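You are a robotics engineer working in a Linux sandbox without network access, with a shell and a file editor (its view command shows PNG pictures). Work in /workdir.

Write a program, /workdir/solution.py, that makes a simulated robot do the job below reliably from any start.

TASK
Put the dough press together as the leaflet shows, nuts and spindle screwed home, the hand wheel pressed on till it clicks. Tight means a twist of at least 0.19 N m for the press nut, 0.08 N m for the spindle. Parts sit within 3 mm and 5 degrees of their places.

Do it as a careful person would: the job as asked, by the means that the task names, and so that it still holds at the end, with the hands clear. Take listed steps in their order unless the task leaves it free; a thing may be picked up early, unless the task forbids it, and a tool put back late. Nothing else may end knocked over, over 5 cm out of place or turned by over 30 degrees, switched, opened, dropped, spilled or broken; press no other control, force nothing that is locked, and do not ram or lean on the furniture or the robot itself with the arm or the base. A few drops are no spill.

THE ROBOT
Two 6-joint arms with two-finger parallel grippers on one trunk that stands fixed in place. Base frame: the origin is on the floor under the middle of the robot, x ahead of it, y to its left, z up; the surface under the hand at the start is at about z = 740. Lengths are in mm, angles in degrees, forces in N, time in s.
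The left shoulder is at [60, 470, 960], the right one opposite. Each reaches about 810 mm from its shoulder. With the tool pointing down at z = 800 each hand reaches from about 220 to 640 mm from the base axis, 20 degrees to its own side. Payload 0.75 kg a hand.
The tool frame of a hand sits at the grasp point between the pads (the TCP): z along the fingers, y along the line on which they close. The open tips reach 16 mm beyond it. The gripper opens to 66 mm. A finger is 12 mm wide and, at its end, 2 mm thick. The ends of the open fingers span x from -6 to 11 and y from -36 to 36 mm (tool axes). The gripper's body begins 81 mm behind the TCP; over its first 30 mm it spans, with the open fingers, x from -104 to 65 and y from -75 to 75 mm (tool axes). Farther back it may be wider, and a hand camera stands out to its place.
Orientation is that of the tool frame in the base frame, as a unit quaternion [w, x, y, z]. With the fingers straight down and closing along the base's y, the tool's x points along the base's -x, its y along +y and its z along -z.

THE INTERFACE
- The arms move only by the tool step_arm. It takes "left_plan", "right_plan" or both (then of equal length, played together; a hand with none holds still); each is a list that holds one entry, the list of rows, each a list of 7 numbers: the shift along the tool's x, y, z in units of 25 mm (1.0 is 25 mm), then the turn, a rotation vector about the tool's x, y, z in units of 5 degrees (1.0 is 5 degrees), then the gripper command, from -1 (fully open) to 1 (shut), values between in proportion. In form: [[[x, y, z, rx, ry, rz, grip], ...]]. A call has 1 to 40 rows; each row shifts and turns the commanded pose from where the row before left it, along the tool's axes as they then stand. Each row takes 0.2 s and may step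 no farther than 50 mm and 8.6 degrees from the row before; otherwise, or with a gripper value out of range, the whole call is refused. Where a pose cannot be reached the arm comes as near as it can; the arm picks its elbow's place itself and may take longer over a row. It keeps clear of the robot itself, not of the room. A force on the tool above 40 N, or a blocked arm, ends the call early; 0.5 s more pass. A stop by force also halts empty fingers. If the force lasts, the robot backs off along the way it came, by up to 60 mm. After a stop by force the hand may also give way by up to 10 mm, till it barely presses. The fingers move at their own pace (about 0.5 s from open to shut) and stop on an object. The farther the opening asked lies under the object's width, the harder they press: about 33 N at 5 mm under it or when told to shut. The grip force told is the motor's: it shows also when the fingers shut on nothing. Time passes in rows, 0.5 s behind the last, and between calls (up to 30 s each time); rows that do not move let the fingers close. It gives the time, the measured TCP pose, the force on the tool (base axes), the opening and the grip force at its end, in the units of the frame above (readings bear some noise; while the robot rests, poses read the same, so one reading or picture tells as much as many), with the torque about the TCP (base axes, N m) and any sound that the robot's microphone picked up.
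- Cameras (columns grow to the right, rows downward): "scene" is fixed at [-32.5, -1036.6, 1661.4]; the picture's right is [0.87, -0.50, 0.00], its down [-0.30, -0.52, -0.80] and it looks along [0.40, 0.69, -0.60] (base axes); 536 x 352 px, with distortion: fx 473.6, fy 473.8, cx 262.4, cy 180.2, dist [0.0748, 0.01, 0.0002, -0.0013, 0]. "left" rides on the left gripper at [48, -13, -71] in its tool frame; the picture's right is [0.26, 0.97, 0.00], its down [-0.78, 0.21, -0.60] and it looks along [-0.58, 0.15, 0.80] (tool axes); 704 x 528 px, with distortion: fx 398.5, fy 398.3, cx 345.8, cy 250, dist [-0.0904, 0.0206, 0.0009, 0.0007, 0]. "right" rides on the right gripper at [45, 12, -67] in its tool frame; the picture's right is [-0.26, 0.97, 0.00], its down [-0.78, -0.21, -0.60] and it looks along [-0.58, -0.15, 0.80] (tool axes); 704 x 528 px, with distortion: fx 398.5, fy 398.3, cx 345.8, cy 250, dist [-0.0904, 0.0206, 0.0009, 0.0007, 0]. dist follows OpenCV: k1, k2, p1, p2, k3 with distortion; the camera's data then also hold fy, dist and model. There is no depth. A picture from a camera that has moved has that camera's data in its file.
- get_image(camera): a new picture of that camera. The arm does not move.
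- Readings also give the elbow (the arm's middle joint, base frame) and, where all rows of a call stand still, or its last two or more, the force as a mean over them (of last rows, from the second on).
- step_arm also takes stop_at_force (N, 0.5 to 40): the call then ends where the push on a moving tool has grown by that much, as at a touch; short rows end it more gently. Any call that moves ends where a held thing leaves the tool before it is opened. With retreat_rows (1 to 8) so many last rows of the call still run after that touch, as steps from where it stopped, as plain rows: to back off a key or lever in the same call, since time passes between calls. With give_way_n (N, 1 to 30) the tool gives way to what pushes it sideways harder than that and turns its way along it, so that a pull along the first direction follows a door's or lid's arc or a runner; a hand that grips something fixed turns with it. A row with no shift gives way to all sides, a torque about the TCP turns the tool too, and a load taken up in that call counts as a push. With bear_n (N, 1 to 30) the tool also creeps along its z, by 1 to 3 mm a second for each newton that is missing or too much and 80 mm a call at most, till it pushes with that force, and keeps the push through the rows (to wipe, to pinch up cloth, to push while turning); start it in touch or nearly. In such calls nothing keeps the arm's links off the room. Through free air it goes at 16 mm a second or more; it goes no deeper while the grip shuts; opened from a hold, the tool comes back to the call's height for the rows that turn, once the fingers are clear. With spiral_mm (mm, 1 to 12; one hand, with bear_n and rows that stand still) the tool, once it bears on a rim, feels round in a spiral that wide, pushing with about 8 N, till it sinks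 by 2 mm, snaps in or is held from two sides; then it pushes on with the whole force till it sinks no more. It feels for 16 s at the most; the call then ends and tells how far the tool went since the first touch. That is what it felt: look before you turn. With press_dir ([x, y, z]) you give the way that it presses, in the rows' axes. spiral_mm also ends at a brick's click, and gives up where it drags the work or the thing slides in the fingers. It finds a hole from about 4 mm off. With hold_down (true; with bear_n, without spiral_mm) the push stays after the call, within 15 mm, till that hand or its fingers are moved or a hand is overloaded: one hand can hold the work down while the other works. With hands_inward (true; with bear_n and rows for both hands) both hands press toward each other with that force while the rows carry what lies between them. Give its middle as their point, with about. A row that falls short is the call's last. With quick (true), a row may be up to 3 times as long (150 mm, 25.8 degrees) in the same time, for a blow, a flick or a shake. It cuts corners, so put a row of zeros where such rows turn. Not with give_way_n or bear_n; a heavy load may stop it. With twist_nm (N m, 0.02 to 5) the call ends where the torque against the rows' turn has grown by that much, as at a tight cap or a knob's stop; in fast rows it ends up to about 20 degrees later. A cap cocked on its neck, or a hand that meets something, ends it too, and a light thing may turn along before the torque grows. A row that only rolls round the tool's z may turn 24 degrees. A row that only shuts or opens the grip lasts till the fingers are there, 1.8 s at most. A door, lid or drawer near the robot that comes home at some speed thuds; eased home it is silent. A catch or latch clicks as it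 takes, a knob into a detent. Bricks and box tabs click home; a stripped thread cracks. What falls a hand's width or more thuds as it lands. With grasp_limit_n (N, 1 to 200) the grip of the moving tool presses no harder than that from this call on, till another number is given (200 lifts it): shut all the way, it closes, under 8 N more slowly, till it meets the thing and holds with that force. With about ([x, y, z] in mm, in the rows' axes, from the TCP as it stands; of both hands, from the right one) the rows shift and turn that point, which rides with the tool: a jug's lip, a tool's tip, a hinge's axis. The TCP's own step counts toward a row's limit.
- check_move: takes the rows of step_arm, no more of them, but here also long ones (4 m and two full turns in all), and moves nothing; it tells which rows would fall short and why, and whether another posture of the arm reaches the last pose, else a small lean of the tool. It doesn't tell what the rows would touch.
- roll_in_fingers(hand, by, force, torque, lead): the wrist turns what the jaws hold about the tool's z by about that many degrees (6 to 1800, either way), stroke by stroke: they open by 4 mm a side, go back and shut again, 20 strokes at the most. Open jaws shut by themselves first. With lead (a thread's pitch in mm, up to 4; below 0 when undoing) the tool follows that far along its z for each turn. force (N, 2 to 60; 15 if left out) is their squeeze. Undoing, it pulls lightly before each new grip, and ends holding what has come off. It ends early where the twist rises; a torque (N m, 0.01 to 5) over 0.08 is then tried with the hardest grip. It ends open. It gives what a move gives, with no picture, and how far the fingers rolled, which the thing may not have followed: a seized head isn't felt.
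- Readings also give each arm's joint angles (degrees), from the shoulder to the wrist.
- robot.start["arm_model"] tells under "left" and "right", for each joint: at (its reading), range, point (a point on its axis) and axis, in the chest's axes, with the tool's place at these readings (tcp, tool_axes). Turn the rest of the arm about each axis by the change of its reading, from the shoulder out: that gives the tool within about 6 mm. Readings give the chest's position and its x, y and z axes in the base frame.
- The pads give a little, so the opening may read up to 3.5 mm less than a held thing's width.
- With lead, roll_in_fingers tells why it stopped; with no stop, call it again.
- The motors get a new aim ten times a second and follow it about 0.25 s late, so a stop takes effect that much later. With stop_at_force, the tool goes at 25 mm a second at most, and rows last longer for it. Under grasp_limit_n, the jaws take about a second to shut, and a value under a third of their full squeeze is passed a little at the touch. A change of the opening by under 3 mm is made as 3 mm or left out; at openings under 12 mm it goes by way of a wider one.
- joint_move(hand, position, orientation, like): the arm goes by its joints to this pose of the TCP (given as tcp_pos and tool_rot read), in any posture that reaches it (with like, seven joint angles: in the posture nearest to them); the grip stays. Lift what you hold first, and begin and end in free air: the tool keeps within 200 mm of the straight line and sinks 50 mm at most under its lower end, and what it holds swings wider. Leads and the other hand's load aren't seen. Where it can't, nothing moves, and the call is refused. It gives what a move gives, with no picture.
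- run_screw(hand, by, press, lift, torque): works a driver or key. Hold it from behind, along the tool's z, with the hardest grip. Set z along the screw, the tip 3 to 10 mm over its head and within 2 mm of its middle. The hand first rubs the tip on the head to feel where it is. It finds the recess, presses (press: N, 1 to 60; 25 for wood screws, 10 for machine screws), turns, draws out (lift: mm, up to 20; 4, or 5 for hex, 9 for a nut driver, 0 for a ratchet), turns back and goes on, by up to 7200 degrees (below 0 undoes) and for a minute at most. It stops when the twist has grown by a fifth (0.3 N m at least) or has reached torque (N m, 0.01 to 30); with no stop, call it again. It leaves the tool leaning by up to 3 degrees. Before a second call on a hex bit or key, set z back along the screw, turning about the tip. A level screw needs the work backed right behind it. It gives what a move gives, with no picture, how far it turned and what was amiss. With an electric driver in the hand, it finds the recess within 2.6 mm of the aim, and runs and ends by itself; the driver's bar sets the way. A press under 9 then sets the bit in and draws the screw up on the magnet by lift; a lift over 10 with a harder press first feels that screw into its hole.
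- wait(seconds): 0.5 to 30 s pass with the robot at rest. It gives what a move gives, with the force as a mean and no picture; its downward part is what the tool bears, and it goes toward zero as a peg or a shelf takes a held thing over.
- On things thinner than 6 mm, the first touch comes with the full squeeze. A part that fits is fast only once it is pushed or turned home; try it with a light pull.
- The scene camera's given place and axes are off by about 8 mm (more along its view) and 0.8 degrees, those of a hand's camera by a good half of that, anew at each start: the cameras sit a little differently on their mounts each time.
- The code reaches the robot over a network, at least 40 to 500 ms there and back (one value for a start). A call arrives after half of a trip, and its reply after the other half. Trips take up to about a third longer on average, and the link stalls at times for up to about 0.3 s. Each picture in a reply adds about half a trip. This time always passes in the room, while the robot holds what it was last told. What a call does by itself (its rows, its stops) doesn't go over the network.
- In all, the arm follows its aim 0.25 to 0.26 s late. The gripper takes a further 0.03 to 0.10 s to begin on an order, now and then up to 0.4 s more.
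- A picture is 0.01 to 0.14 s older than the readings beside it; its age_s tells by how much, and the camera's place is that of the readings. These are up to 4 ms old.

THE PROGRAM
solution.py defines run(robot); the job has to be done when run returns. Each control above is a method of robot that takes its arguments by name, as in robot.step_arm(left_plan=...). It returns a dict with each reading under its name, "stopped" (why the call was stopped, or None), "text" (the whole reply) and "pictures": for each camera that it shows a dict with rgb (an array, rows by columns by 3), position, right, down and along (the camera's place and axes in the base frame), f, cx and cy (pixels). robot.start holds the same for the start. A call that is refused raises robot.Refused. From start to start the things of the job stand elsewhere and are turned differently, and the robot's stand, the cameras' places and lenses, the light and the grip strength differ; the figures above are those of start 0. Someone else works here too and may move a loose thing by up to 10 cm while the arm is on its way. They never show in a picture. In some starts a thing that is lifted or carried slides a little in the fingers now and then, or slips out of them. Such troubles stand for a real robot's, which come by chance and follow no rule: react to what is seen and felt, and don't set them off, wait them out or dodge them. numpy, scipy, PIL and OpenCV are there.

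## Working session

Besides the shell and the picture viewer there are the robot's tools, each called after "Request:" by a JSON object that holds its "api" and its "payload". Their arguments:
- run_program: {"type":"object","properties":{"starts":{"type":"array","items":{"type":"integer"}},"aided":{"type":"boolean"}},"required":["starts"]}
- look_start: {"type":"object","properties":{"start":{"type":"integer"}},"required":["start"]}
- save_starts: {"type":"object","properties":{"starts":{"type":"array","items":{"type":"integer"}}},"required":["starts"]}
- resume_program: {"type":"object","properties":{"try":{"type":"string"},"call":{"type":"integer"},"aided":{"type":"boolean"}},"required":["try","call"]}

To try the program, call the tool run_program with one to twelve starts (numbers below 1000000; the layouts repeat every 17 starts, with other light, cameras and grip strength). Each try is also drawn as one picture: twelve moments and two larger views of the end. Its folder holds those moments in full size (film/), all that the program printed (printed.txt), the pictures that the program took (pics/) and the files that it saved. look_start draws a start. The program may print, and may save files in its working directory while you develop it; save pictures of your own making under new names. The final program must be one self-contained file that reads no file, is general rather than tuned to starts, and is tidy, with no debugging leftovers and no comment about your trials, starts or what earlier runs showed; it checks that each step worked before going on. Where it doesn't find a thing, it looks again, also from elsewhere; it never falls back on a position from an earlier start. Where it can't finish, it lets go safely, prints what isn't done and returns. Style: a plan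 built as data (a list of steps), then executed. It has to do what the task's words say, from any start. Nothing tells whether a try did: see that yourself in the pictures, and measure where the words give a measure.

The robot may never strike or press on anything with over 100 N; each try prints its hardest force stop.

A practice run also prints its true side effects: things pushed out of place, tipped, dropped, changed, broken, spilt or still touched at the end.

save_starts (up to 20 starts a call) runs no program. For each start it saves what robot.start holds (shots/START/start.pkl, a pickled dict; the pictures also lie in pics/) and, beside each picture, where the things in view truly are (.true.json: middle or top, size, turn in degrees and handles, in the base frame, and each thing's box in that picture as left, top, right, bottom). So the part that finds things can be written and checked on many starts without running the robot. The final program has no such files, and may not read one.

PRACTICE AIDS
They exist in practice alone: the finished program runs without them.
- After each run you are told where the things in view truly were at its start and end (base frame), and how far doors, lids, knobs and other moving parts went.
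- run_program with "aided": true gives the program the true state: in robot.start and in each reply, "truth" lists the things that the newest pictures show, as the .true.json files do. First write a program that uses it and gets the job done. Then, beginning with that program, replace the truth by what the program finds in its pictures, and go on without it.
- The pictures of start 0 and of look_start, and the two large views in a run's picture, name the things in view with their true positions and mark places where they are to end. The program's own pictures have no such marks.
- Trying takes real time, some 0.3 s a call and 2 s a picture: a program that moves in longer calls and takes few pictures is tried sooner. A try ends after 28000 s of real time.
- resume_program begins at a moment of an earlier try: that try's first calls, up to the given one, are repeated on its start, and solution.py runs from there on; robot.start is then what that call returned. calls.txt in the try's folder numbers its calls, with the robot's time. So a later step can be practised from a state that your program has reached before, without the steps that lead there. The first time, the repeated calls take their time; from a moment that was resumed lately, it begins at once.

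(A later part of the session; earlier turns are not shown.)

```bash
cd /workdir; cat src/60_bench.py src/65_grips.py src/70_setup.py
```

```text
# ---------------------------------------------------------------- the bench: what stands where, and ways through it

ROBOT_FRONT, ROBOT_TOP, CRUISE = 185, 835, 822
PLATFORM = Shape(900, 95, Box((-300, -700, 0), (ROBOT_FRONT, 700, ROBOT_TOP - TABLE), 'T', step=100))
LOOKOUTS = [((520, 380), 400, 0), ((520, 200), 400, 0), ((330, 290), 380, -15), ((330, 110), 380, -15), ((500, 0), 440, 10)]
STAND_VIEWS = [(300, 10, 0), (300, 10, 60), (350, 32, 0), (300, 10, -60)]


class Bench:
    def __init__(self, robot):
        self.robot = robot
        self.arms = {hand: Arm(robot, hand) for hand in SIDE}
        self.gauge, self.stand_found, self.stand_touched = Gauge(list(self.arms.values())), False, False
        self.parts = {part.name: part for part in parts()}
        self.trays = [Thing(hand + ' tray', TRAY, hand, least=0.35) for hand in SIDE]
        self.socket = Thing('socket', SOCKET, 'right', least=0.55)
        self.things = [*self.trays, *self.parts.values(), self.socket]

    def mounted(self, skip=None):
        """The parts on the press, with their poses in the stand's frame."""
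        return [(part.shape, part.seat) for part in self.parts.values() if part.seat is not None and part is not skip]

    def solids(self, skip=None, stand=None):
        """The shape and pose of all that stands on the table."""
        found = [(TRAY_RIM if thing.shape is TRAY else thing.shape, thing.pose) for thing in self.things
                 if thing.pose is not None and thing.seat is None and thing is not skip]
        if self.stand_found:
            stand = self.gauge.stand if stand is None else stand
            found += [(STAND, stand)] + [(shape, stand @ seat) for shape, seat in self.mounted(skip)]
        return found

    @property
    def far_edge(self):
        """Where the leaflet may begin, behind the trays."""
        return max([tray.middle[0] + 152 for tray in self.trays if tray.pose is not None], default=690)

    def clearance(self, tools, balls, solids, floor=TABLE):
        """At each of the tool's poses, how far the balls that ride on it keep from the room."""
        P, r = apply(tools, balls[:, :3]), balls[:, 3]
        room = np.minimum(P[..., 2] - floor, 0.94 * (self.far_edge - P[..., 0]) + 0.34 * (P[..., 2] - TABLE))
        for shape, pose in [(PLATFORM, shift(z=TABLE)), *solids]:
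            near = (norm(P[..., :2] - pose[:2, 3], axis=-1) - r < shape.radius + shape.height * np.sin(np.radians(lean(pose))) + 30) \
                & (P[..., 2] - r < pose[2, 3] + shape.height + min(shape.radius, 26) + 5)
            if near.any():
                room[near] = np.minimum(room[near], shape.distance(apply(inv(pose), P[near])))
        return np.minimum((room - r).min(-1), 30)

    def balls(self, arm):
        balls = hand_balls(arm.hand, max(arm.opening, arm.gap))
        if arm.held:
            rim = apply(arm.grip, arm.held.shape.rim[::max(1, len(arm.held.shape.rim) // 45)])
            balls = np.vstack([balls, np.c_[rim, np.zeros(len(rim))]])
        return balls

    def other(self, arm):
        return next(one for one in self.arms.values() if one is not arm)

    def limb(self, arm):
        return Limb(arm.hand, arm.q, self.balls(arm)), np.eye(4)

    def obstacles(self, arm):
        return self.solids() + ([] if self.other(arm).parked else [self.limb(self.other(arm))])

    def route(self, arm, goal):
        """Joint angles that lead straight up, across and straight down to the goal."""
        balls, solids, rises = self.balls(arm), self.obstacles(arm), np.arange(0, 261, 10.0)
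        columns = [np.clip(inverse(arm.hand, frame(p=np.outer(rises, (0, 0, 1))) @ T), JOINT_MIN, JOINT_MAX) for T in (arm.pose, goal)]
        costs = []
        for column in columns:
            tools = forward(arm.hand, column)
            room, low = self.clearance(tools, balls, solids), (apply(tools, balls[:, :3])[..., 2] - balls[:, 3]).min(1)
            costs.append(4 * np.maximum(min(room[0], 3) - 1 - np.minimum.accumulate(room), 0) + 0.02 * rises
                         + np.maximum(18 - room, 0) + 0.3 * np.maximum(CRUISE - low, 0))
        choices = [(costs[0][i] + costs[1][j], i, j) for i in range(0, len(rises), 2) for j in range(0, len(rises), 2)]
        best = None
        for cost, i, j in sorted(choices):
            if best and cost >= best[0]:
                break
            across = np.linspace(columns[0][i], columns[1][j], 16)
            room = self.clearance(forward(arm.hand, across), balls, solids).min()
            if best is None or cost + max(18 - room, 0) < best[0]:
                best = cost + max(18 - room, 0), room, columns[0][:i + 1], across, columns[1][j::-1]
        log('  route', arm.hand, goal[:3, 3], 'cost', best[0], 'room', best[1], len(best[2]), len(best[4]))  #dbg
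        if best[1] < 2:
            raise Trouble('no free way for the %s hand' % arm.hand)
        return best[2:]

    def go(self, arm, goal, alone=True):
        """Takes the hand through free air to the goal, as a rule with the other hand out of the way."""
        if alone:
            self.park(self.other(arm))
        arm.parked = False
        for _ in range(3):
            up, across, down = self.route(arm, goal)
            if arm.lost and len(up) > 1:
                arm.follow(up, 0.4)
                up = up[:0]
            if arm.lost:
                arm.regain()
            paces = np.r_[np.linspace(0.25, 0.8, len(up)), np.full(len(across), 0.7 if arm.held else 1), np.linspace(0.8, 0.25, len(down))]
            if arm.follow(np.vstack([up, across, down]), paces):
                return
        raise Trouble('the %s arm is held up' % arm.hand)

    def park(self, arm):
        if not arm.parked:
            self.go(arm, pointing(arm.hand, (320, 430 * SIDE[arm.hand], 1020)), alone=False)
            arm.parked, arm.opening = True, 0 if arm.held else FULL_OPENING

    def viewpoint(self, arm, point, distance, pitch=0, roll=0, row=-0.2):
        """A pose within reach from which the hand's camera sees the point."""
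        for more in range(0, 60, 4):
            T = pointing(arm.hand, point, pitch + more, roll)
            T[:3, 3] -= T[:3, :3] @ (arm.mount @ [0, row * (distance + more), distance + more, 1])[:3]
            if slack(inverse(arm.hand, T)) > 1 and self.clearance(T[None], self.balls(arm), self.obstacles(arm))[0] > 20:
                return T
        return None

    def look(self, arm, *where):
        self.park(self.other(arm))
        T = self.viewpoint(arm, *where)
        if T is not None:
            self.go(arm, T)
        return arm.picture()

    def landmark(self, arm):
        """The shape by which the stand is told, and what may hide it, in the stand's frame."""
        yoke = self.parts['yoke']
        hiding = [(one.held.shape, one.pose @ one.grip) for one in self.arms.values() if one.held]
        hiding += [] if self.other(arm).parked else [self.limb(self.other(arm))]
        hiding = [(shape, inv(self.gauge.stand) @ pose) for shape, pose in hiding]
        return STAND if yoke.seat is None else YOKED_STAND, self.mounted(yoke) + hiding

    def see_stand(self, view):
        """The stand's pose as this picture shows it, or None."""
        match = self.gauge.see_stand(view, *self.landmark(view.arm))
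        self.stand_touched &= match is None
        return match and view.arm.camera(view) @ match.pose

    def touch_stand(self):
        self.gauge.loosen(1.5)
        self.stand_touched = True

    def free_spots(self, spots, radius, skip=None):
        """Those of the spots where a thing of this radius has room beside the known ones."""
        spots = spots[(spots[:, 0] > ROBOT_FRONT + radius) & (spots[:, 0] < self.far_edge + 10 - radius)]
        for shape, pose in self.solids(skip):
            if shape is not TRAY_RIM:
                spots = spots[shape.distance(apply(inv(pose), np.c_[spots, np.full(len(spots), TRAY_FLOOR + 6)])) > radius]
        return spots

    def off_trays(self, spots, room):
        clear = np.ones(len(spots), bool)
        for tray in self.trays:
            if tray.pose is not None:
                inside = abs((spots - tray.pose[:2, 3]) @ tray.pose[:2, :2])
                clear &= combine(inside[:, 0] - 140, inside[:, 1] - 125) > room
        return clear

    def find(self, thing, views, around=None, reach=0, tilts=None):
        """Searches the views for the thing, and notes where it lies."""
        others, found, on_plate = self.solids(thing), [], np.zeros((0, 2))
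        if thing.shape is TRAY:
            spots, yaws = grid(np.arange(420, 640, 8.0), SIDE[thing.hand] * np.arange(110, 480, 8.0)), np.arange(-20, 21, 4)
        else:
            spots, yaws = grid(np.arange(190, 790, 4.0), np.arange(-680, 680, 4.0)), None
            if around is not None:
                spots = spots[norm(spots - around[:2], axis=1) < reach]
            for wrong in thing.mistaken:
                spots = spots[norm(spots - wrong[:2], axis=1) > 15]
            if thing.dropped:
                on_plate = spots[plate_distance(self.gauge.state[None, 24:], spots) < 0]
            spots = self.free_spots(spots, (13 if thing.shape is YOKE else thing.shape.radius) - 5, thing)
        for view in views:
            for tilt in thing.shape.rests[:1] if tilts is None else tilts:
                found += search(view, thing.shape, tilt, spots, (TABLE + TRAY_FLOOR) / 2, others, yaws)
                found += search(view, thing.shape, tilt, on_plate, TABLE + PLATE, others) if len(on_plate) else []
        if thing.shape is TRAY:
            found = [one._replace(merit=sum(agreement(view, TRAY, one.pose) for view in views)) for one in found]
        found.sort(key=lambda one: -one.merit)
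        log('  find', thing.name, [(one.pose[:3, 3].round().tolist(), *np.round(one[1:], 2).tolist()) for one in found[:3]])  #dbg
        for sighting in filter(thing.believes, found):
            thing.pose = sighting.pose
            return True
        return False

    def look_for(self, part):
        """Searches for a part: about where it was last, then all over the table."""
        part.pose, hands = None, sorted(SIDE, key=lambda hand: hand != part.hand)
        if part.last is not None:
            arm = min((self.arms[hand] for hand in hands), key=lambda one: one.parked)
            for distance, roll in ((280, 0), (340, 50)):
                view = self.look(arm, (*part.last[:2], TABLE + 10), distance, 0, roll)
                if self.find(part, [view], part.last, 190) or self.find(part, [view], part.last, 190, part.shape.rests[1:]):
                    return
        for hand in hands:
            for (x, y), distance, pitch in LOOKOUTS:
                view = self.look(self.arms[hand], (x, SIDE[hand] * y, TABLE + 10), distance, pitch, 0, -0.12)
                if self.find(part, [view], tilts=part.shape.rests):
                    return
        raise Trouble('the %s is nowhere to be seen' % part.name)


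# ---------------------------------------------------------------- choosing grips

Grip = namedtuple('Grip', 'score arm hold tool')
NONE = -100.0
ANY_TURN = np.arange(0, 360, 15)


def grips(hold, turns):
    """The tool's poses in the part's frame, by tilt and turn."""
    return frame(Rz(turns)[None] @ Ry(hold.tilts)[:, None] @ DOWN, (0, 0, hold.height)) @ shift(-hold.pad[0], 0, -hold.pad[1])


def rate(bench, arm, tools, hold, solids, floor=None, spare=1):
    """How good each of the tool's poses is to come down on; floor is given where a part is taken up."""
    balls = hand_balls(arm.hand, hold.opening)
    balls, floor = (balls[balls[:, 2] < 8], TABLE - 5) if floor is None else (balls, floor - 4)
    q = inverse(arm.hand, tools)
    joints = np.minimum(slack(q), slack(inverse(arm.hand, shift(z=35) @ tools)))
    ok, score = (joints > 3 * spare - 1.5) & (lean(tools) > 97 + 10 * spare), np.full(tools.shape[:-2], NONE)
    if ok.any():
        room = np.min([bench.clearance(shift(z=rise) @ tools[ok], balls, solids, floor) for rise in (0, 25, 55)], 0)
        body = (apply(tools[ok], balls[-14:, :3])[..., 2] - balls[-14:, 3]).min(1) - floor - 7
        room = np.minimum(room, body)
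        worth = 0.3 * np.minimum(joints[ok], 10) + 0.8 * np.minimum(room, 8) - 0.04 * (180 - lean(tools[ok])) - 0.012 * abs(q[ok, 5])
        score[ok] = np.where(room > 2 * spare - 1.5, worth, NONE)
    return score


def best_grip(bench, part, pose, goal, turns, holds, arms, stand=None):
    """The best way to take the part at pose such that it can be put at goal, turned by one of turns."""
    best, solids = Grip(NONE, None, None, None), bench.solids(part, stand)
    floor = apply(pose, part.shape.rim)[:, 2].min()
    for arm in arms:
        for rank, hold in enumerate(holds):
            tools = grips(hold, hold.turns)
            taking = rate(bench, arm, pose @ tools, hold, solids, floor)
            if taking.max() == NONE:
                continue
            ends, which = np.unique((hold.turns[:, None] + turns) % 360, return_inverse=True)
            putting = rate(bench, arm, goal @ grips(hold, ends), hold, solids)[:, which.reshape(len(hold.turns), -1)].max(2)
            score = np.where(np.minimum(taking, putting) > NONE, taking + putting - 2 * rank, NONE)
            if score.max() > best.score:
                best = Grip(score.max(), arm, hold, tools[np.unravel_index(score.argmax(), score.shape)])
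    return best


# ---------------------------------------------------------------- getting to know the arms and the bench

def check_cameras(bench):
    """Raises both hands and learns from the fingers how each camera sits."""
    for hand, arm in bench.arms.items():
        arm.regain()
        arm.parked = False
        arm.glide(shift(z=max(0, 1000 - arm.pose[2, 3])) @ arm.pose, 0.8)
        for y in (370, 300, 440):
            arm.follow(np.linspace(arm.aim, inverse(hand, pointing(hand, (400, SIDE[hand] * y, 1050), 50)), 20)[1:])
            views = []
            for opening in (25, 45, FULL_OPENING):
                arm.set_opening(opening)
                views.append((arm.picture(masked=False), arm.gap))
            if bench.gauge.see_fingers(arm, views):
                break
        else:
            raise Trouble('the %s camera does not show the fingers' % hand)
        bench.park(arm)


def find_stand(bench, arm, middle=(480, 0), reach=220):
    """Searches for the stand from several sides."""
    for aside, roll in (((0, 0), 0), ((0, 90), 0), ((0, -90), 0), ((-110, 0), 40), ((90, 0), -40)):
        view = bench.look(arm, (*np.add(middle, aside), TABLE + 40), 420, 10, roll, -0.18)
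        if bench.gauge.find_stand(view, *bench.landmark(arm), np.array(middle, float), reach):
            bench.stand_found, bench.stand_touched = True, False
            return
    raise Trouble('the stand is nowhere to be seen')


def refind_stand(bench, arm):
    """Finds the stand again after it was touched."""
    if bench.see_stand(bench.look(arm, apply(bench.gauge.stand, (0, 0, 70)), *STAND_VIEWS[0])) is None:
        find_stand(bench, arm, bench.gauge.state[24:26].copy(), 66)
    bench.see_stand(bench.look(arm, apply(bench.gauge.stand, (0, 0, 70)), *STAND_VIEWS[1]))


def study_stand(bench, arm):
    """Looks at the stand from four sides, which also tells the arm's errors."""
    for _ in range(3):
        if not bench.stand_found:
            find_stand(bench, arm)
        middle = apply(bench.gauge.stand, (0, 0, 50))
        if sum(bench.see_stand(bench.look(arm, middle, *way)) is not None for way in STAND_VIEWS) >= 3:
            return
        bench.stand_found = False
    raise Trouble('the stand cannot be made out')


def survey(bench, hand):
    """Finds the stand, the tray and the parts on one hand's side."""
    arm, tray = bench.arms[hand], bench.trays[hand == 'right']
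    study_stand(bench, arm)
    views = [bench.look(arm, (x, SIDE[hand] * y, TABLE + 10), distance, pitch, 0, -0.12) for (x, y), distance, pitch in LOOKOUTS[::-1]]
    for view in views:
        bench.see_stand(view)
    bench.find(tray, views[1:])
    middle = np.array([480, SIDE[hand] * 280]) if tray.pose is None else tray.middle
    for thing in bench.things[2:]:
        if thing.hand == hand:
            bench.find(thing, views, middle, 120 if thing is bench.socket else 340)
    for view in views[1::3]: snap('survey', view, bench.solids())  #dbg
```

```bash
cd /workdir; cat src/75_carry.py src/80_stand.py
```

```text
# ---------------------------------------------------------------- taking parts up and putting them down

def measure_loose(bench, part, view, sigma):
    sighting = sight(view, part.shape, part.pose, sigma, bench.solids(part), height=min(sigma, 3))
    log('  loose', part.name, sighting[1:], between(part.pose, sighting.pose))  #dbg
    snap(part.name, view, [(part.shape, sighting.pose)])  #dbg
    if part.believes(sighting, 0.35):
        part.pose = sighting.pose
    return part.pose is sighting.pose


def measure_held(arm, view):
    """Measures how the part sits between the pads."""
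    part, into = arm.held, carry(shift(-arm.hold.pad[0], 0, -arm.hold.pad[1]) @ arm.grip)
    for sigmas in ((1, 0.4, 1, 0.7, 2, 1), (3, 0.5, 4, 1, 12, 2)):
        match = view.locate(part.shape, inv(arm.mount) @ arm.grip, into @ spread(sigmas) @ into.T)
        log('  held', part.name, match.quality, match.seen, between(arm.grip, arm.mount @ match.pose))  #dbg
        if match.quality > part.least - 0.05:
            arm.grip = arm.mount @ match.pose
            return True
    return False


def take(bench, part, grip):
    """Takes the part up.  False if it does not lie where it was thought to."""
    arm, hold = grip.arm, grip.hold
    arm.opening, planned = hold.opening, part.pose
    over = apply(planned, part.shape.rim)[:, 2].max() - apply(planned @ grip.tool, (0, 0, 16))[2] + 7
    bench.go(arm, shift(z=over + 35) @ planned @ grip.tool)
    for sigma in (7, 2):
        part.last = part.middle
        if not measure_loose(bench, part, arm.picture(), sigma):
            part.mistaken += [part.last] * (sigma == 7 and part.doubted)
            part.pose, part.doubted = None, True
            return False
        moved = between(planned, part.pose)
        if norm(moved[:3]) > 18 or norm(moved[3:]) > 12:
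            return False
        tool = part.pose @ grip.tool
        if sigma == 7:
            arm.glide(shift(z=over) @ tool, 0.15)
    arm.creep(tool, (over / 2 + 1, 3, 0.5), 0.7 if hold.pad[0] == 0 else 1.3)
    arm.set_opening(0)
    log('  closed', part.name, arm.gap, arm.reply[arm.hand + '_gripper_force'], between(tool, arm.pose))  #dbg
    if abs(arm.gap - hold.width + 1) > 5.5:
        arm.set_opening(hold.opening)
        arm.glide(shift(z=over + 20) @ arm.pose, 0.2)
        return False
    arm.held, arm.hold, arm.grip = part, hold, inv(arm.pose) @ part.pose
    arm.grip[1, 3] -= apply(arm.grip, (0, 0, hold.height))[1]
    part.pose, part.doubted, part.mistaken = None, False, []
    arm.glide(shift(z=25) @ arm.pose, 0.15)
    view = arm.picture()
    measure_held(arm, view)
    snap('held', view, [(part.shape, arm.pose @ arm.grip)])  #dbg
    return True


def best_turn(bench, arm, goal, turns):
    """The goal for the held part, turned as suits the arm."""
    goals = goal @ frame(Rz(turns))
    score = rate(bench, arm, goals @ inv(arm.grip), arm.hold, bench.solids(), spare=0)
    log('  best turn', score.max(), turns[score.argmax()])  #dbg
    return goals[score.argmax()] if score.max() > NONE else None


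def let_go(arm, rise=30):
    part, arm.held = arm.held, None
    part.pose = arm.pose @ arm.grip
    part.last = part.middle
    arm.set_opening(arm.hold.opening)
    arm.glide(shift(z=rise) @ arm.pose, 0.15, free=False)


def set_down(bench, arm, goal):
    """Puts the held part on the table."""
    part = arm.held
    bench.go(arm, shift(z=15) @ goal @ inv(arm.grip))
    measure_held(arm, arm.picture())
    arm.glide(shift(z=-4) @ goal @ inv(arm.grip), 0.06, free=False)
    log('  set down', between(goal, arm.pose @ arm.grip))  #dbg
    let_go(arm, 45)
    part.pose = frame(goal[:3, :3], np.r_[part.pose[:2, 3], goal[2, 3]])
    if not measure_loose(bench, part, arm.picture(), 5):
        part.pose = None


def open_places(bench, part, near, avoid=None):
    """Poses on the bare table where the part has room, the nearest first."""
    size, tilt = max(part.shape.radius, part.shape.height / 2), part.shape.rests[0]
    spots = bench.free_spots(grid(np.arange(240, 480, 20.0), np.arange(-480, 481, 20.0)), size + 40, part)
    spots = spots[bench.off_trays(spots, size + 12)]
    if avoid is not None:
        spots = spots[~avoid(spots, size + 40)]
    chosen = []
    for spot in spots[np.argsort(norm(spots - near, axis=1))]:
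        if all(norm(spot - other) > 35 for other in chosen):
            chosen.append(spot)
    return [part.shape.resting(tilt, yaw, spot, TABLE) for spot in chosen[:14] for yaw in range(0, 360, 30 if tilt else 360)]


def put_away(bench, arm):
    """Puts down whatever the hand holds."""
    for place in open_places(bench, arm.held, arm.pose[:2, 3]):
        goal = best_turn(bench, arm, place, ANY_TURN)
        if goal is not None:
            return set_down(bench, arm, goal)
    raise Trouble('there is no room for the %s' % arm.held.name)


def move_aside(bench, part, near, suits=lambda place: True, avoid=None):
    """Takes the part to an open place that suits; False if the part has to be looked at again first."""
    for place in filter(suits, open_places(bench, part, near, avoid)):
        grip = best_grip(bench, part, part.pose, place, ANY_TURN, part.holds, bench.arms.values())
        if grip.score > NONE:
            log(' aside', part.name, grip.score, grip.arm.hand, grip.hold.width, 180 - lean(grip.tool), place[:3, 3], heading(place[:2, 2]))  #dbg
            if not take(bench, part, grip):
                return False
            goal = best_turn(bench, grip.arm, place, ANY_TURN)
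            set_down(bench, grip.arm, place if goal is None else goal)
            return True
    raise Trouble('no hand can get at the %s' % part.name)


def fetch(bench, part, place, turns, holds):
    """Gets the part into a hand so that it can go to this place on the stand, by way of the table where a new grip is needed."""
    def grip_at(pose):
        return best_grip(bench, part, pose, bench.gauge.stand @ place, turns, holds, bench.arms.values())

    for arm in bench.arms.values():
        if arm.held is part and best_turn(bench, arm, bench.gauge.stand @ place, turns) is not None:
            return arm
        if arm.held:
            put_away(bench, arm)
    for _ in range(8):
        if part.pose is None:
            bench.look_for(part)
        grip = grip_at(part.pose)
        log(' fetch', part.name, grip.score, grip.arm and (grip.arm.hand, grip.hold.width, 180 - lean(grip.tool), inverse(grip.arm.hand, part.pose @ grip.tool).round()))  #dbg
        if grip.score == NONE:
            move_aside(bench, part, (310, 230 * SIDE[part.hand]), lambda pose: grip_at(pose).score > 10)
        elif take(bench, part, grip):
            return grip.arm
    raise Trouble('the %s cannot be taken up' % part.name)


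# ---------------------------------------------------------------- sliding the stand within reach

POST_HOLD, TRAILER, NEAR_ENOUGH = Hold(14, 94, (4, 0)), 110.0, 24
PLATE_RIM = np.array([(x, y) for x in (-75, -25, 25, 75) for y in (-80, -27, 27, 80) if abs(x) == 75 or abs(y) == 80], float)
Pull = namedtuple('Pull', 'hand side path places cost')


def flat(places, points):
    """Where points of the stand lie when it is at the places (x, y, yaw)."""
    spun = np.exp(1j * np.radians(places[..., 2:])) * (np.asarray(points, float) @ (1, 1j))
    return np.stack([spun.real, spun.imag], -1) + places[..., None, :2]


def shortfall(places):
    """By how much the hands miss the comfortable reach to the seats when the stand is at the places."""
    P = flat(places, [(0, POST_Y), (0, RING_Y), (POST_X, POST_Y), (-POST_X, POST_Y)])
    left, right = (norm(P - SHOULDER[hand][:2], axis=-1) for hand in SIDE)
    return (np.maximum(left[..., 0] - 558, 0) + 0.15 * np.maximum(left[..., 1] - 540, 0)
            + 2 * np.maximum(right[..., 2:].max(-1) - 545, 0))


def trail(place, side, paths):
    """The stand's places while one post follows each of the paths; it swings round like a trailer."""
    post, yaw, places = np.array([side * POST_X, POST_Y]), np.full(len(paths), place[2]), []
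    for k in range(paths.shape[1]):
        step = paths[:, k] - paths[:, max(k - 1, 0)]
        yaw = yaw + np.degrees(norm(step, axis=1) * np.sin(np.radians(yaw + heading((0, 5) - post) - heading(step))) / TRAILER)
        places.append(np.c_[paths[:, k] - flat(np.c_[0 * step, yaw], [post])[:, 0], yaw])
    return np.stack(places, 1)


def plate_distance(places, points):
    """How near the points come to the plate while it goes through the places."""
    d = (np.asarray(points, float) @ (1, 1j) - places[..., :1] - 1j * places[..., 1:2]) * np.exp(-1j * np.radians(places[..., 2:]))
    return combine(abs(d.real) - 75, abs(d.imag) - 80).min(-2)


def pulls(bench, place):
    """The pulls that can begin with the stand at this place.  An arm is strong only toward its shoulder."""
    loose = [part.middle[:2] for part in bench.parts.values() if part.pose is not None and part.seat is None]
    options, (aside, length) = [], grid((-26, -14, 0, 14, 26), (20, 40, 60, 80, 105, 130, 160)).T
    for hand in SIDE:
        for side in (-1, 1):
            start, other = flat(place, [(side * POST_X, POST_Y), (-side * POST_X, POST_Y)])
            inward = SHOULDER[hand][:2] - start
            if norm(inward) > 780 or abs(wrap(heading(inward) - heading(other - start))) < 52:
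                continue
            paths = start + np.linspace(0, 1, 9)[:, None] * (Rz(heading(inward) + aside)[:, :2, 0] * length[:, None])[:, None]
            places = trail(place, side, paths)
            rim = flat(places, PLATE_RIM)
            room = rim[..., 0].min((1, 2)) - ROBOT_FRONT - 8
            for tray in (tray for tray in bench.trays if tray.pose is not None):
                inside = (rim - tray.pose[:2, 3]) @ tray.pose[:2, :2]
                gaps = combine(abs(inside[..., 0]) - 140, abs(inside[..., 1]) - 125).min(2)
                corners = plate_distance(places, apply(tray.pose, grid((-137, 137), (-122, 122), [0]))[:, :2]).min(1)
                room = np.minimum(room, np.minimum(gaps.min(1), corners) + max(0, 8 - gaps[0, 0]))
            cost = 14 + 2 * np.maximum(8 - room, 0) + (aside / 8) ** 2 + 0.02 * length
            if loose:
                cost += 12 * (plate_distance(places, loose) < 35).sum(1)
            options += [Pull(hand, side, *one) for one in zip(paths, places, cost)]
    return options


def pull_poses(pull):
    """The tool's poses along the pull, or None if the hand can't do it."""
    for pitch in (38, 32, 44, 26, 50, 56, 62, 20):
        tools = pointing(pull.hand, np.c_[pull.path, np.full(len(pull.path), TABLE + POST_HOLD.height)], pitch)
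        tools, balls = tools @ shift(-POST_HOLD.pad[0], 0, -POST_HOLD.pad[1]), hand_balls(pull.hand, 36)
        if min(slack(inverse(pull.hand, tools)).min(), slack(inverse(pull.hand, shift(z=90) @ tools[0])) + 8) > 2 and \
                (STAND.distance(apply(inv(on_table(*pull.places.T)) @ tools, balls[:, :3])) - balls[:, 3]).min() > 3:
            return tools
    return None


def plan_slide(bench):
    """The first pull of the best series of pulls, and the tool's poses for it."""
    def worth(series):
        short = shortfall(series[-1].places[-1])
        return sum(pull.cost for pull in series) + short + 14 * (short > NEAR_ENOUGH - 8)

    beam, done = [[]], []
    for _ in range(5):
        longer = [series + [pull] for series in beam
                  for pull in pulls(bench, series[-1].places[-1] if series else bench.gauge.state[24:])]
        beam = list(islice((series for series in sorted(longer, key=worth) if pull_poses(series[-1]) is not None), 16))
        done += beam
    if not done:
        raise Trouble('no hand can slide the stand')
    best = min(done, key=worth)
    log(' slide plan', worth(best), [(p.hand[0], p.side, (p.path[-1] - p.path[0]).round().tolist(), p.places[-1].round().tolist()) for p in best], shortfall(best[-1].places[-1]))  #dbg
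    return best, pull_poses(best[0])


def slide(bench, pull, tools):
    """Takes the stand by a post and leads that post through the tool's poses."""
    arm, post, start = bench.arms[pull.hand], shift(pull.side * POST_X, POST_Y), bench.gauge.stand
    arm.opening = 36
    bench.go(arm, shift(z=90) @ tools[0])
    for rise in (40, 0):
        seen = bench.see_stand(arm.picture())
        if seen is None:
            return
        off = shift(*(seen @ post - start @ post)[:3, 3])
        arm.glide(shift(z=rise) @ off @ tools[0], 0.2)
    arm.creep(off @ tools[0], (0,), 1.5, 0)
    arm.set_opening(0)
    pads, track = (POST_HOLD.pad[0], 0, POST_HOLD.pad[1]), [pull.path[0]]
    first, rest, lead = apply(arm.pose, pads)[:2], arm.command - arm.q, np.zeros(6)
    goals = inverse(arm.hand, off @ tools[2::2] if norm(pull.path[-1] - pull.path[0]) < 70 else off @ tools[1:])
    for k, q in enumerate([*goals, *[goals[-1]] * 3]):
        if not 8 < arm.gap < 17 or k >= len(goals) and norm(arm.miss(off @ tools[-1])[:2]) < 8:
            break
        free = arm.send(np.linspace(arm.command, q + rest + lead, 6)[1:])
        track.append(apply(arm.pose, pads)[:2] - first + track[0])
        log('  pull', 'miss', arm.miss(forward(arm.hand, q)), 'lead', lead, arm.gap, arm.reply[arm.hand + '_contact_force'])  #dbg
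        if not free:
            break
        lead = np.clip(lead + 0.6 * (q - arm.q), -5 - (q - arm.q), 5 - (q - arm.q))
    if not arm.lost:
        arm.send(np.linspace(arm.command, arm.q + rest, 6)[1:])
    arm.set_opening(36)
    arm.glide(shift(z=95) @ arm.pose, 0.25, free=False)
    fine = np.vstack([*[np.linspace(a, b, 4, endpoint=False) for a, b in zip(track, track[1:])], track[-1]])
    bench.gauge.move_stand(trail(pull.places[0], pull.side, fine[None])[0, -1], 15)
    log('  predicted', bench.gauge.state[24:])  #dbg


def clear_way(bench, places):
    """Moves the parts aside that lie on the table where the stand is to pass."""
    def swept(spots, room):
        return plate_distance(places, spots) < room

    for part in bench.parts.values():
        for _ in range(5):
            if part.seat is None and part.pose is None:
                bench.look_for(part)
            if part.seat is None and bench.off_trays(part.middle[None, :2], -10)[0] and \
                    swept([part.middle[:2]], part.shape.radius + 22)[0]:
                move_aside(bench, part, (300, 300 * SIDE[part.hand]), avoid=swept)


def bring_stand_near(bench):
    """Slides the stand to where both hands reach all its seats from above."""
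    for count in range(12):
        log(' stand', bench.gauge.state[24:], shortfall(bench.gauge.state[24:]))  #dbg
        if shortfall(bench.gauge.state[24:]) < NEAR_ENOUGH + max(0, 3 * (count - 4)):
            return
        series, tools = plan_slide(bench)
        clear_way(bench, np.vstack([pull.places for pull in series]))
        slide(bench, series[0], tools)
        arm = bench.arms[series[0].hand]
        find_stand(bench, arm, bench.gauge.state[24:26].copy(), 50)
        bench.see_stand(bench.look(arm, apply(bench.gauge.stand, (0, 0, 50)), *STAND_VIEWS[1]))
    raise Trouble('the stand is not within reach')
```

```bash
cd /workdir; cat src/85_seat.py src/90_plan.py; cat dev/dbg.py dev/build.py
```

```text
# ---------------------------------------------------------------- putting parts on the press

# Where a part ends in the stand's frame, how far above that it first meets what guides it, how far above it
# the fingers stop lowering it, the part that guides it, and the turns at which it fits.
Seat = namedtuple('Seat', 'part place entry stop base turns', defaults=[0, None, ANY_TURN])
Thread = namedtuple('Thread', 'pitch twist')
HALF_STROKE = 160


def sight_mounted(bench, view, stand, part, place, *sigmas):
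    others = [(STAND, stand)] + [(shape, stand @ seat) for shape, seat in bench.mounted(part)]
    if view.arm.held:
        others.append((view.arm.held.shape, view.arm.pose @ view.arm.grip))
    return sight(view, part.shape, stand @ place, sigmas[0], others, *sigmas[1:])


def aim(bench, arm, seat):
    """Where the stand is against the held part, by the hand's own camera; None if that does not show it well."""
    view = arm.picture()
    stand = bench.see_stand(view) if measure_held(arm, view) and -0.38 < arm.grip[0, 2] < 0.5 else None
    snap('aim', view, [(bench.landmark(arm)[0], bench.gauge.stand if stand is None else stand), (arm.held.shape, arm.pose @ arm.grip)])  #dbg
    if stand is not None and seat.base:
        base = bench.parts[seat.base]
        sighting = sight_mounted(bench, view, stand, base, base.seat, 0.5, 0.5, 0.4)
        log('  base', base.name, sighting[1:], between(stand @ base.seat, sighting.pose))  #dbg
        if sighting.quality > base.least:
            stand[:2, 3] += (sighting.pose - stand @ base.seat)[:2, 3]
    if stand is not None: compare(bench, arm, stand)  #dbg
    return stand


def side_views(bench, arm):
    """Poses from which the other hand's camera sees the held part: the best one first, then those that look another way."""
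    helper, held, limb = bench.other(arm), arm.pose @ arm.grip, bench.limb(arm)[0]
    rim, left, chosen = apply(held, arm.held.shape.rim[::3]), [], []
    for pitch, roll in grid((0, 25, 45), range(-100, 101, 25)):
        T = bench.viewpoint(helper, rim.mean(0), 185, pitch, roll)
        if T is not None:
            eye = (T @ helper.mount)[:3, 3]
            hidden = np.any([limb.hides(rim, eye, -1.5)] + [shape.hides(apply(inv(pose), rim), apply(inv(pose), eye), -1)
                                                           for shape, pose in bench.solids()[-9:]], 0).mean()
            left.append((hidden + norm(eye - held[:3, 3]) / 500 - pitch / 400, T, (eye - held[:3, 3]) / norm(eye - held[:3, 3])))
    while left and len(chosen) < 4:
        costs = [cost + sum((way @ other) ** 4 for _, _, other in chosen) for cost, _, way in left]
        chosen.append(left.pop(int(np.argmin(costs))))
    log('  side views', len(left), [(round(c, 2), w.round(2).tolist()) for c, _, w in chosen])  #dbg
    return [T for _, T, _ in chosen]


def aim_by_helper(bench, arm, count):
    """Where the stand is against the held part, by so many pictures of the other hand's camera; None if they do not show it."""
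    part, helper, believed = arm.held, bench.other(arm), arm.pose @ arm.grip
    pose, doubt = inv(bench.gauge.stand) @ believed, spread([3] * 3, [2] * 3)
    for T in [None] * (not helper.parked) + side_views(bench, arm):
        if T is not None:
            bench.go(helper, T, alone=False)
        view = helper.picture()
        stand = bench.see_stand(view)
        if stand is None:
            continue
        T, limb = inv(helper.camera(view)) @ stand, bench.limb(arm)[0]
        others = [(shape, T @ seat) for shape, seat in [(STAND, np.eye(4)), *bench.mounted(), (limb, pose @ inv(believed))]]
        match = view.locate(part.shape, T @ pose, doubt, others)
        log('  helper', match.quality, match.seen, between(pose, inv(T) @ match.pose))  #dbg
        snap('helper', view, [(bench.landmark(arm)[0], stand), (part.shape, helper.camera(view) @ match.pose)])  #dbg
        if match.quality > 0.45 and match.seen > 15:
            along = np.r_[inv(match.pose)[:3, 3] / 50, 0, 0, 0]
            noise = 4 * np.linalg.inv(match.information + 1e-4 * np.eye(6)) + np.outer(along, along) + spread([0.3] * 6)
            gain = doubt @ np.linalg.inv(doubt + noise)
            pose, doubt, count = pose @ nudge(gain @ between(pose, inv(T) @ match.pose)), doubt - gain @ doubt, count - 1
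            if not count:
                compare(bench, arm, believed @ inv(pose))  #dbg
                return believed @ inv(pose)
    return None


def line_up(bench, arm, seat):
    """Brings the held part to just above its seat's entry, and gives its pose in the stand's frame and its goal."""
    goal = best_turn(bench, arm, shift(z=seat.stop) @ bench.gauge.stand @ seat.place, seat.turns)
    if goal is None:
        raise Trouble('the %s cannot be brought to its place in this grip' % seat.part)
    place = inv(bench.gauge.stand) @ shift(z=-seat.stop) @ goal

    def hover(stand, rise):
        return shift(z=seat.entry + rise) @ stand @ place @ inv(arm.grip)

    bench.go(arm, hover(bench.gauge.stand, 30))
    for last in (False, True):
        stand = aim(bench, arm, seat)
        if stand is None and (last or bench.stand_touched):
            stand = aim_by_helper(bench, arm, 2)
        if stand is None and bench.stand_touched:
            refind_stand(bench, bench.other(arm))
            return line_up(bench, arm, seat)
        stand = bench.gauge.stand if stand is None else stand
        if not last or norm(between(arm.pose, hover(stand, 14))[3:]) > 1.5:
            arm.glide(hover(stand, 14 - 3 * last), 0.1)
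    arm.creep(hover(stand, 0), (7, 4, 2.5), 0.45)
    return place, stand @ place


def short_of(arm, goal):
    return (arm.pose @ arm.grip - goal)[2, 3]


def lower_in(bench, arm, seat):
    """Lowers the held part into its guide, and gives its goal."""
    def sink(height):
        miss = arm.miss(shift(z=height) @ goal @ inv(arm.grip))
        arm.budge(np.r_[0.6 * miss[:2], miss[2] - 2.5])
        log('  sunk', seat.entry, between(goal, arm.pose @ arm.grip), arm.reply[arm.hand + '_contact_force'])  #dbg

    def entered():
        stand = aim(bench, arm, seat) if bench.other(arm).parked else aim_by_helper(bench, arm, 1)
        off = between(goal if stand is None else stand @ place, arm.pose @ arm.grip)
        log('  entered', stand is not None, off)  #dbg
        return norm(off[:2]) < 3.5 and off[2] < seat.entry - min(2.5, seat.entry / 4) and norm(off[3:5]) < 7

    for _ in range(4):
        place, goal = line_up(bench, arm, seat)
        sink(max(seat.entry - 5, seat.stop))
        bench.touch_stand()
        if short_of(arm, goal) > seat.entry - 2.3:
            arm.feel(6, 4)
            log('  felt', seat.entry, between(goal, arm.pose @ arm.grip), arm.reply[arm.hand + '_contact_force'], extra(arm.reply))  #dbg
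        if entered():
            if short_of(arm, goal) > seat.stop + 2:
                sink(seat.stop)
            if short_of(arm, goal) < (seat.entry + seat.stop) / 2 + 1:
                bench.park(bench.other(arm))
                return goal
        arm.glide(shift(z=seat.entry + 15 - short_of(arm, goal)) @ arm.pose, 0.1, free=False)
    raise Trouble('the %s does not go in' % seat.part)


def watch(bench, arm, part, place, suits=lambda off: True):
    """Measures a part that should be on the press about at place, from other sides too if it does not seem to be.
    Gives its pose and by how much its middle is off."""
    sighting = None
    for way in (None, (200, 10, 0), (240, 10, 70), (240, 25, -70)):
        view = arm.picture() if way is None else bench.look(arm, apply(bench.gauge.stand @ place, (0, 0, 10)), *way)
        stand = bench.see_stand(view)
        if stand is None and way is not None and bench.stand_touched:
            refind_stand(bench, arm)
            continue
        stand, middle = bench.gauge.stand if stand is None else stand, shift(z=part.shape.height / 2)
        one = sight_mounted(bench, view, stand, part, place, 1, 2.5, 1.5)
        off = between(stand @ place @ middle, one.pose @ middle)
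        log('  watch', part.name, one[1:], off, 'z', (inv(stand) @ one.pose)[2, 3], 'tcp', apply(inv(stand), arm.pose[:3, 3]))  #dbg
        snap('watch', view, [(bench.landmark(arm)[0], stand), (part.shape, one.pose)])  #dbg
        compare(bench, arm, stand)  #dbg
        if one.quality > max(part.least - 0.05, 0.45) and one.paint > 0.2:
            sighting = one
            if suits(off):
                return one.pose, off
    part.lose((bench.gauge.stand @ place)[:3, 3])
    part.pose = sighting and sighting.pose
    raise Trouble('the %s is not at its place' % part.name)


def seated(off):
    return norm(off[:2]) < 2.5 and abs(off[2]) < 2.6 and norm(off[3:5]) < 2.5


def release(bench, arm, goal):
    part, place = arm.held, inv(bench.gauge.stand) @ goal
    let_go(arm, 40)
    bench.touch_stand()
    part.seat = frame(Rz(heading(place[:2, 0])), place[:3, 3])


def lay_in(bench, seat):
    """Lays a part in its seat."""
    part = bench.parts[seat.part]
    arm = fetch(bench, part, shift(z=seat.stop) @ seat.place, seat.turns, part.holds)
    release(bench, arm, lower_in(bench, arm, seat))
    part.seat[:3, 3] = seat.place[:3, 3]
    watch(bench, arm, part, part.seat, seated)


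def surround(bench, arm, part, aside):
    """Measures how high a screwed part stands, and brings the open fingers round it, with its axis aside of theirs."""
    hold, last = part.holds[0], arm.pose
    pose, off = watch(bench, arm, part, part.seat, lambda off: norm(off[:2]) < 4)
    part.seat = shift(z=off[2]) @ part.seat
    tool = pointing(arm.hand, apply(pose, (0, 0, hold.height)), 0, arm.rolled) @ shift(-aside, 0, -hold.pad[1])
    if norm(arm.miss(tool)) > 12:
        if norm(arm.miss(tool)[:2]) > 5 or norm(between(last, arm.pose)) > 5:
            bench.go(arm, shift(z=35) @ tool)
            return surround(bench, arm, part, aside)
        arm.glide(shift(z=part.shape.height - hold.height + 8) @ tool, 0.1)
        arm.creep(tool, (10, 4, 0.5), 0.7)
    for _ in range(2):
        miss = arm.miss(tool)
        log('   centre', miss)  #dbg
        if norm(miss[:2]) > 12:
            raise Trouble('the fingers do not get round the %s' % part.name)
        if norm(miss[:2]) > 1.2 or abs(miss[2]) > 1.8:
            arm.budge(0.7 * miss)


def clamp(arm, part):
    arm.set_opening(0)
    if abs(arm.gap - part.holds[0].width + 1) > 4:
        arm.set_opening(part.holds[0].opening)
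        raise Trouble('the fingers do not hold the %s' % part.name)


def tighten(arm, part, enough):
    """Turns on in small steps, until the twist is enough or the pads slip; gives the twist that the wrist bore."""
    clamp(arm, part)
    twists, most = [0, 0], 0
    for _ in range(10):
        arm.roll(1.5 if twists[-1] > enough - 0.05 else 3)
        twists.append(arm.twist)
        log('  tighten', 'twist', round(arm.twist, 3), 'rolled', arm.rolled, 'lag', arm.reading - arm.command, arm.gap, extra(arm.reply))  #dbg
        most = max(most, np.mean(twists[-3:]))
        if most > enough or np.mean(twists[-2:]) < most - 0.06:
            break
    arm.set_opening(part.holds[0].opening)
    return most


def screw_in(bench, seat, thread):
    """Starts a part on its thread, and screws it down stroke by stroke until it is tight."""
    part, arm = bench.parts[seat.part], bench.arms['right']
    hold, upright = part.holds[0], part.shape.rests[0] == 0
    if part.seat is None:
        arm = fetch(bench, part, shift(z=seat.stop) @ seat.place, seat.turns, part.holds[:1] if upright else part.holds[1:2])
        goal = lower_in(bench, arm, seat)
        place = shift(z=short_of(arm, goal)) @ seat.place
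        if upright:
            arm.held = None
        else:
            let_go(arm, 45)
        part.seat = place
    if arm.opening:
        arm = bench.arms['right']
        arm.opening = hold.opening
        bench.go(arm, pointing(arm.hand, apply(bench.gauge.stand @ part.seat, (0, 0, hold.height + 50)), 0, -HALF_STROKE))
        surround(bench, arm, part, hold.pad[0])
    heights, twists = [], []
    for _ in range(int(1.5 * seat.entry / thread.pitch) + 8):
        heights.append((part.seat - seat.place)[2, 3])
        clamp(arm, part)
        if heights[-1] > max(heights[0] - 1, 3):
            arm.budge(np.array([0, 0, -2.0]))
        free = arm.roll(HALF_STROKE - arm.rolled, 23.5 if heights[-1] > thread.pitch + 1 else 8, twist_nm=0.12)
        log('  stroke', heights[-1], free, 'twist', arm.twist, 'rolled', arm.rolled, 'lag', arm.reading - arm.command, arm.gap, extra(arm.reply))  #dbg
        arm.set_opening(hold.opening)
        bench.touch_stand()
        arm.roll(-HALF_STROKE - arm.rolled)
        surround(bench, arm, part, hold.pad[0] if free else 3.5)
        if free:
            continue
        twists.append(tighten(arm, part, thread.twist + 0.13))
        if (part.seat - seat.place)[2, 3] > 3.5 and twists.pop() > 0.18:
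            arm.roll(-arm.rolled)
            clamp(arm, part)
            arm.roll(-HALF_STROKE)
        elif twists and max(twists) > thread.twist + (0.13, 0.06, 0.03, 0)[min(len(twists), 4) - 1]:
            arm.glide(shift(z=40) @ arm.pose, 0.15, free=False)
            bench.touch_stand()
            watch(bench, arm, part, seat.place, seated)
            part.seat = seat.place
            return
    raise Trouble('the %s does not come tight' % part.name)


def press_on(bench, seat):
    """Presses a part on until it clicks: in the fingers, or with their tips if it is on already."""
    part, arm = bench.parts[seat.part], bench.arms['right']
    clicks = sum(one.clicks for one in bench.arms.values())
    if part.seat is None:
        arm = fetch(bench, part, seat.place, seat.turns, part.holds)
        goal = lower_in(bench, arm, seat)
        arm.press(32)
        release(bench, arm, goal)
    else:
        arm.opening = 0
        tips = pointing(arm.hand, apply(bench.gauge.stand @ part.seat, (0, 0, part.shape.height))) @ shift(-3.7, 0, -15.5)
        bench.go(arm, shift(z=25) @ tips)
        arm.creep(tips, (12, 4, -1), 1.5)
        arm.press(36)
        arm.glide(shift(z=40) @ arm.pose, 0.15, free=False)
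        arm.set_opening(FULL_OPENING)
    watch(bench, arm, part, part.seat, lambda off: norm(off[:2]) < 3)
    if sum(one.clicks for one in bench.arms.values()) == clicks:
        raise Trouble('the %s has not clicked' % part.name)


# ---------------------------------------------------------------- the plan

def on_axis(z):
    return shift(0, POST_Y, z)


def on_stud(name, side):
    return Seat(name, shift(side * POST_X, POST_Y, POST_TOP + YOKE_BAR), STUD_TOP - POST_TOP - YOKE_BAR, 6.5)


PLAN = [
    ('check the hand cameras', check_cameras),
    ('look over the left side', survey, 'left'),
    ('look over the right side', survey, 'right'),
    ('slide the stand within reach', bring_stand_near),
    ('lay the noodle die in the cradle', lay_in, Seat('noodle die', on_axis(LEDGE), 4)),
    ('lay the ribbon die in its ring', lay_in, Seat('ribbon die', shift(0, RING_Y, RING_FLOOR), RING_TOP - RING_FLOOR)),
    ('set the barrel on the die', lay_in, Seat('barrel', on_axis(LEDGE + DIE_BODY), 5, 0, 'noodle die')),
    ('put the piston in the barrel', lay_in, Seat('piston', on_axis(LEDGE + DIE_TOP), 54.5, 5, 'barrel')),
    ('put the yoke on the studs', lay_in, Seat('yoke', on_axis(POST_TOP), STUD_TOP - POST_TOP, turns=np.array([0, 180]))),
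    ('screw the first nut home', screw_in, on_stud('first nut', 1), Thread(1, 0.19)),
    ('screw the second nut home', screw_in, on_stud('second nut', -1), Thread(1, 0.19)),
    ('screw the spindle home', screw_in, Seat('spindle', on_axis(SPINDLE_FOOT), POST_TOP + YOKE_TOP - SPINDLE_FOOT, 14), Thread(3, 0.08)),
    ('press the hand wheel on', press_on, Seat('hand wheel', on_axis(SPINDLE_FOOT + COLLAR_TOP), SPINDLE_TOP - COLLAR_TOP, 3)),
]
TRIES = 4


def carry_out(bench, name, action, *arguments):
    """Does one step of the plan, anew if it goes wrong."""
    for _ in range(TRIES):
        try:
            action(bench, *arguments)
            return True
        except (Trouble, bench.robot.Refused) as trouble:
            print('Trying to %s: %s' % (name, trouble))
            log('TROUBLE', trouble)  #dbg
    return False


def clear_hands(bench):
    for arm in bench.arms.values():
        if arm.held:
            put_away(bench, arm)
        if arm.opening == 0:
            arm.set_opening(min(arm.gap + 10, FULL_OPENING))
    for arm in bench.arms.values():
        bench.park(arm)


def run(robot):
    bench, undone = Bench(robot), list(PLAN)
    del undone[:restore(bench)]  #dbg
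    checkpoint(bench, len(PLAN) - len(undone), undone[0][0])  #dbg
    while undone and carry_out(bench, *undone[0]):
        undone.pop(0)
        if checkpoint(bench, len(PLAN) - len(undone), (undone + [['end']])[0][0]): return  #dbg
    carry_out(bench, 'clear the hands', clear_hands)
    print('Not done: ' + '; '.join(step[0] for step in undone) if undone else 'The press is put together.')


import pickle, time, os, sys
np.set_printoptions(precision=2, suppress=True, linewidth=220)
def log(*a):
    with open('log.txt', 'a') as f: print(*[round(float(x), 2) if isinstance(x, (float, np.floating)) else x for x in a], file=f)
def extra(r): return [l for l in r['text'].split('\n') if l and not l.startswith(('t:', 'left_', 'right_', 'chest', 'left j', 'right j', 'stops so far'))] or ''
def overlay(view, items, sc=1.5):
    im = cv2.resize(view.rgb[:, :, ::-1], None, fx=sc, fy=sc, interpolation=cv2.INTER_CUBIC)
    im = (255 * (im / 255.) ** 0.8).astype(np.uint8)
    cs, _ = cv2.findContours(view.free.astype(np.uint8), cv2.RETR_LIST, cv2.CHAIN_APPROX_SIMPLE)
    cv2.polylines(im, [(c * sc).astype(np.int32) for c in cs], True, (120, 120, 0), 1)
    for k, (m, T) in enumerate(items):
        e = view.edges(m, T, items[:k] + items[k + 1:])
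        for p in (e.pixels + 0.5) * sc - 0.5: cv2.circle(im, tuple((p * 16).round().astype(int).tolist()), 18, [(0, 255, 255), (255, 0, 255), (0, 255, 0), (255, 255, 0), (0, 0, 255)][k % 5], -1, cv2.LINE_AA, 4)
    return im[::-1, ::-1].copy()
SNAP=[0]
def snap(tag, view, items):
    back = inv(view.arm.camera(view)); SNAP[0] += 1
    im = overlay(view, [(m, back @ T) for m, T in items], 1.5); name = 's%03d_%s' % (SNAP[0], tag.replace(' ', '_'))
    with open('snaps.pkl', 'ab') as f: pickle.dump(dict(name=name, png=cv2.imencode('.png', view.rgb)[1], lens=view.lens, free=np.packbits(view.free), hand=view.arm.hand, gap=view.arm.gap, mount=view.arm.mount, camera=inv(back), items=[([k for k, v in globals().items() if v is m][0], back @ T) for m, T in items]), f)
    cv2.imwrite(name + '.jpg', im, [cv2.IMWRITE_JPEG_QUALITY, 88]); log('  snap', name)
RESUME = None
def checkpoint(bench, number, name):
    t = max(a.reply['t'] for a in bench.arms.values())
    log('=== STEP', number, name, 't', t, 'cpu', time.process_time(), 'calls', CALLS[0])
    ix = lambda a: None if a is None else a.name
    d = dict(number=number, state=bench.gauge.state.copy(), doubt=bench.gauge.doubt.copy(), found=bench.stand_found, touched=bench.stand_touched, calls=CALLS[0], snap=SNAP[0],
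             things={t.name: {k: v for k, v in vars(t).items() if k not in ('shape', 'holds', 'name', 'hand', 'least')} for t in bench.things},
             arms={h: {k: v for k, v in vars(a).items() if k not in ('robot', 'error', 'reply', 'held', 'hold')} for h, a in bench.arms.items()})
    pickle.dump(d, open('state_%02d.pkl' % number, 'wb'))
    return number >= STOP
STOP = 99
CALLS = [0]; TRUTH = {}
def restore(bench):
    robot = bench.robot
    class Spy:
        start, Refused = robot.start, robot.Refused
        def __getattr__(self, name):
            def call(**k):
                CALLS[0] += 1
                r = getattr(robot, name)(**k)
                if name == 'get_image': TRUTH['now'] = r.get('truth')
                return r
            return call
    bench.robot = Spy()
    for a in bench.arms.values(): a.robot = bench.robot
    if not RESUME: return 0
    d = pickle.load(open(RESUME, 'rb'))
    bench.gauge.state[:], bench.gauge.doubt, bench.stand_found = d['state'], d['doubt'], d['found']
    if 'active' in d:
        for h, a in bench.arms.items(): a.parked = h != d['active']
    for t in bench.things: vars(t).update(d['things'][t.name])
    for h, a in bench.arms.items(): vars(a).update(d['arms'][h])
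    CALLS[0] = d['calls'] + 3; bench.stand_touched = d.get('touched', True)
    return d['number']
def compare(bench, arm, stand):
    tr = TRUTH.get('now') or []
    st = [t for t in tr if t['name'] == 'press stand']
    if not st: return
    S = frame(Rz(st[0]['yaw']), (*st[0]['centre'][:2], TABLE))
    S = min([S @ frame(Rz(k)) for k in (0, 90, 180, 270)], key=lambda s: abs(wrap(heading(s[:2, 0]) - heading(stand[:2, 0]))))
    near = [(t['name'], apply(inv(S), t['centre']).round(1).tolist()) for t in tr if 'centre' in t and t is not st[0] and norm(apply(inv(S), t['centre'])[:2]) < 90]
    log('  truth', near, 'believed held', apply(inv(stand) @ arm.pose @ arm.grip, (0, 0, arm.held.shape.height / 2)) if arm.held else None, 'stand', st[0]['centre'], st[0]['yaw'])
plain_run = run
def run(robot):
    if RESUME:
        robot.start.update({k: v for k, v in robot.wait(seconds=0.5).items() if k != 'pictures'})
        robot.start['pictures'] = {h: robot.get_image(camera=h)['pictures'][h] for h in SIDE}
    plain_run(robot)
import glob, sys, re
mode = sys.argv[1] if len(sys.argv) > 1 else 'dev'
s = ''.join(open(f).read() for f in sorted(glob.glob('/workdir/src/*.py')))
if mode == 'final':
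    s = ''.join(l for l in s.splitlines(True) if not l.rstrip().endswith('#dbg'))
else:
    s += open('/workdir/dev/dbg.py').read()
    import os
    s += '\nSTOP = %s\n' % os.environ.get('STOP', 99)
    if mode != 'dev':
        d = glob.glob('/workdir/runs/%s*' % mode)[0]
        s += '\nRESUME = %r\n' % ('%s/state_%02d.pkl' % (d, int(sys.argv[2])))
        import pickle; print(d, 'calls', pickle.load(open('%s/state_%02d.pkl' % (d, int(sys.argv[2])), 'rb'))['calls'])
compile(s, 'solution.py', 'exec')
open('/workdir/solution.py', 'w').write(s)
print(len(s.splitlines()), 'lines')
```

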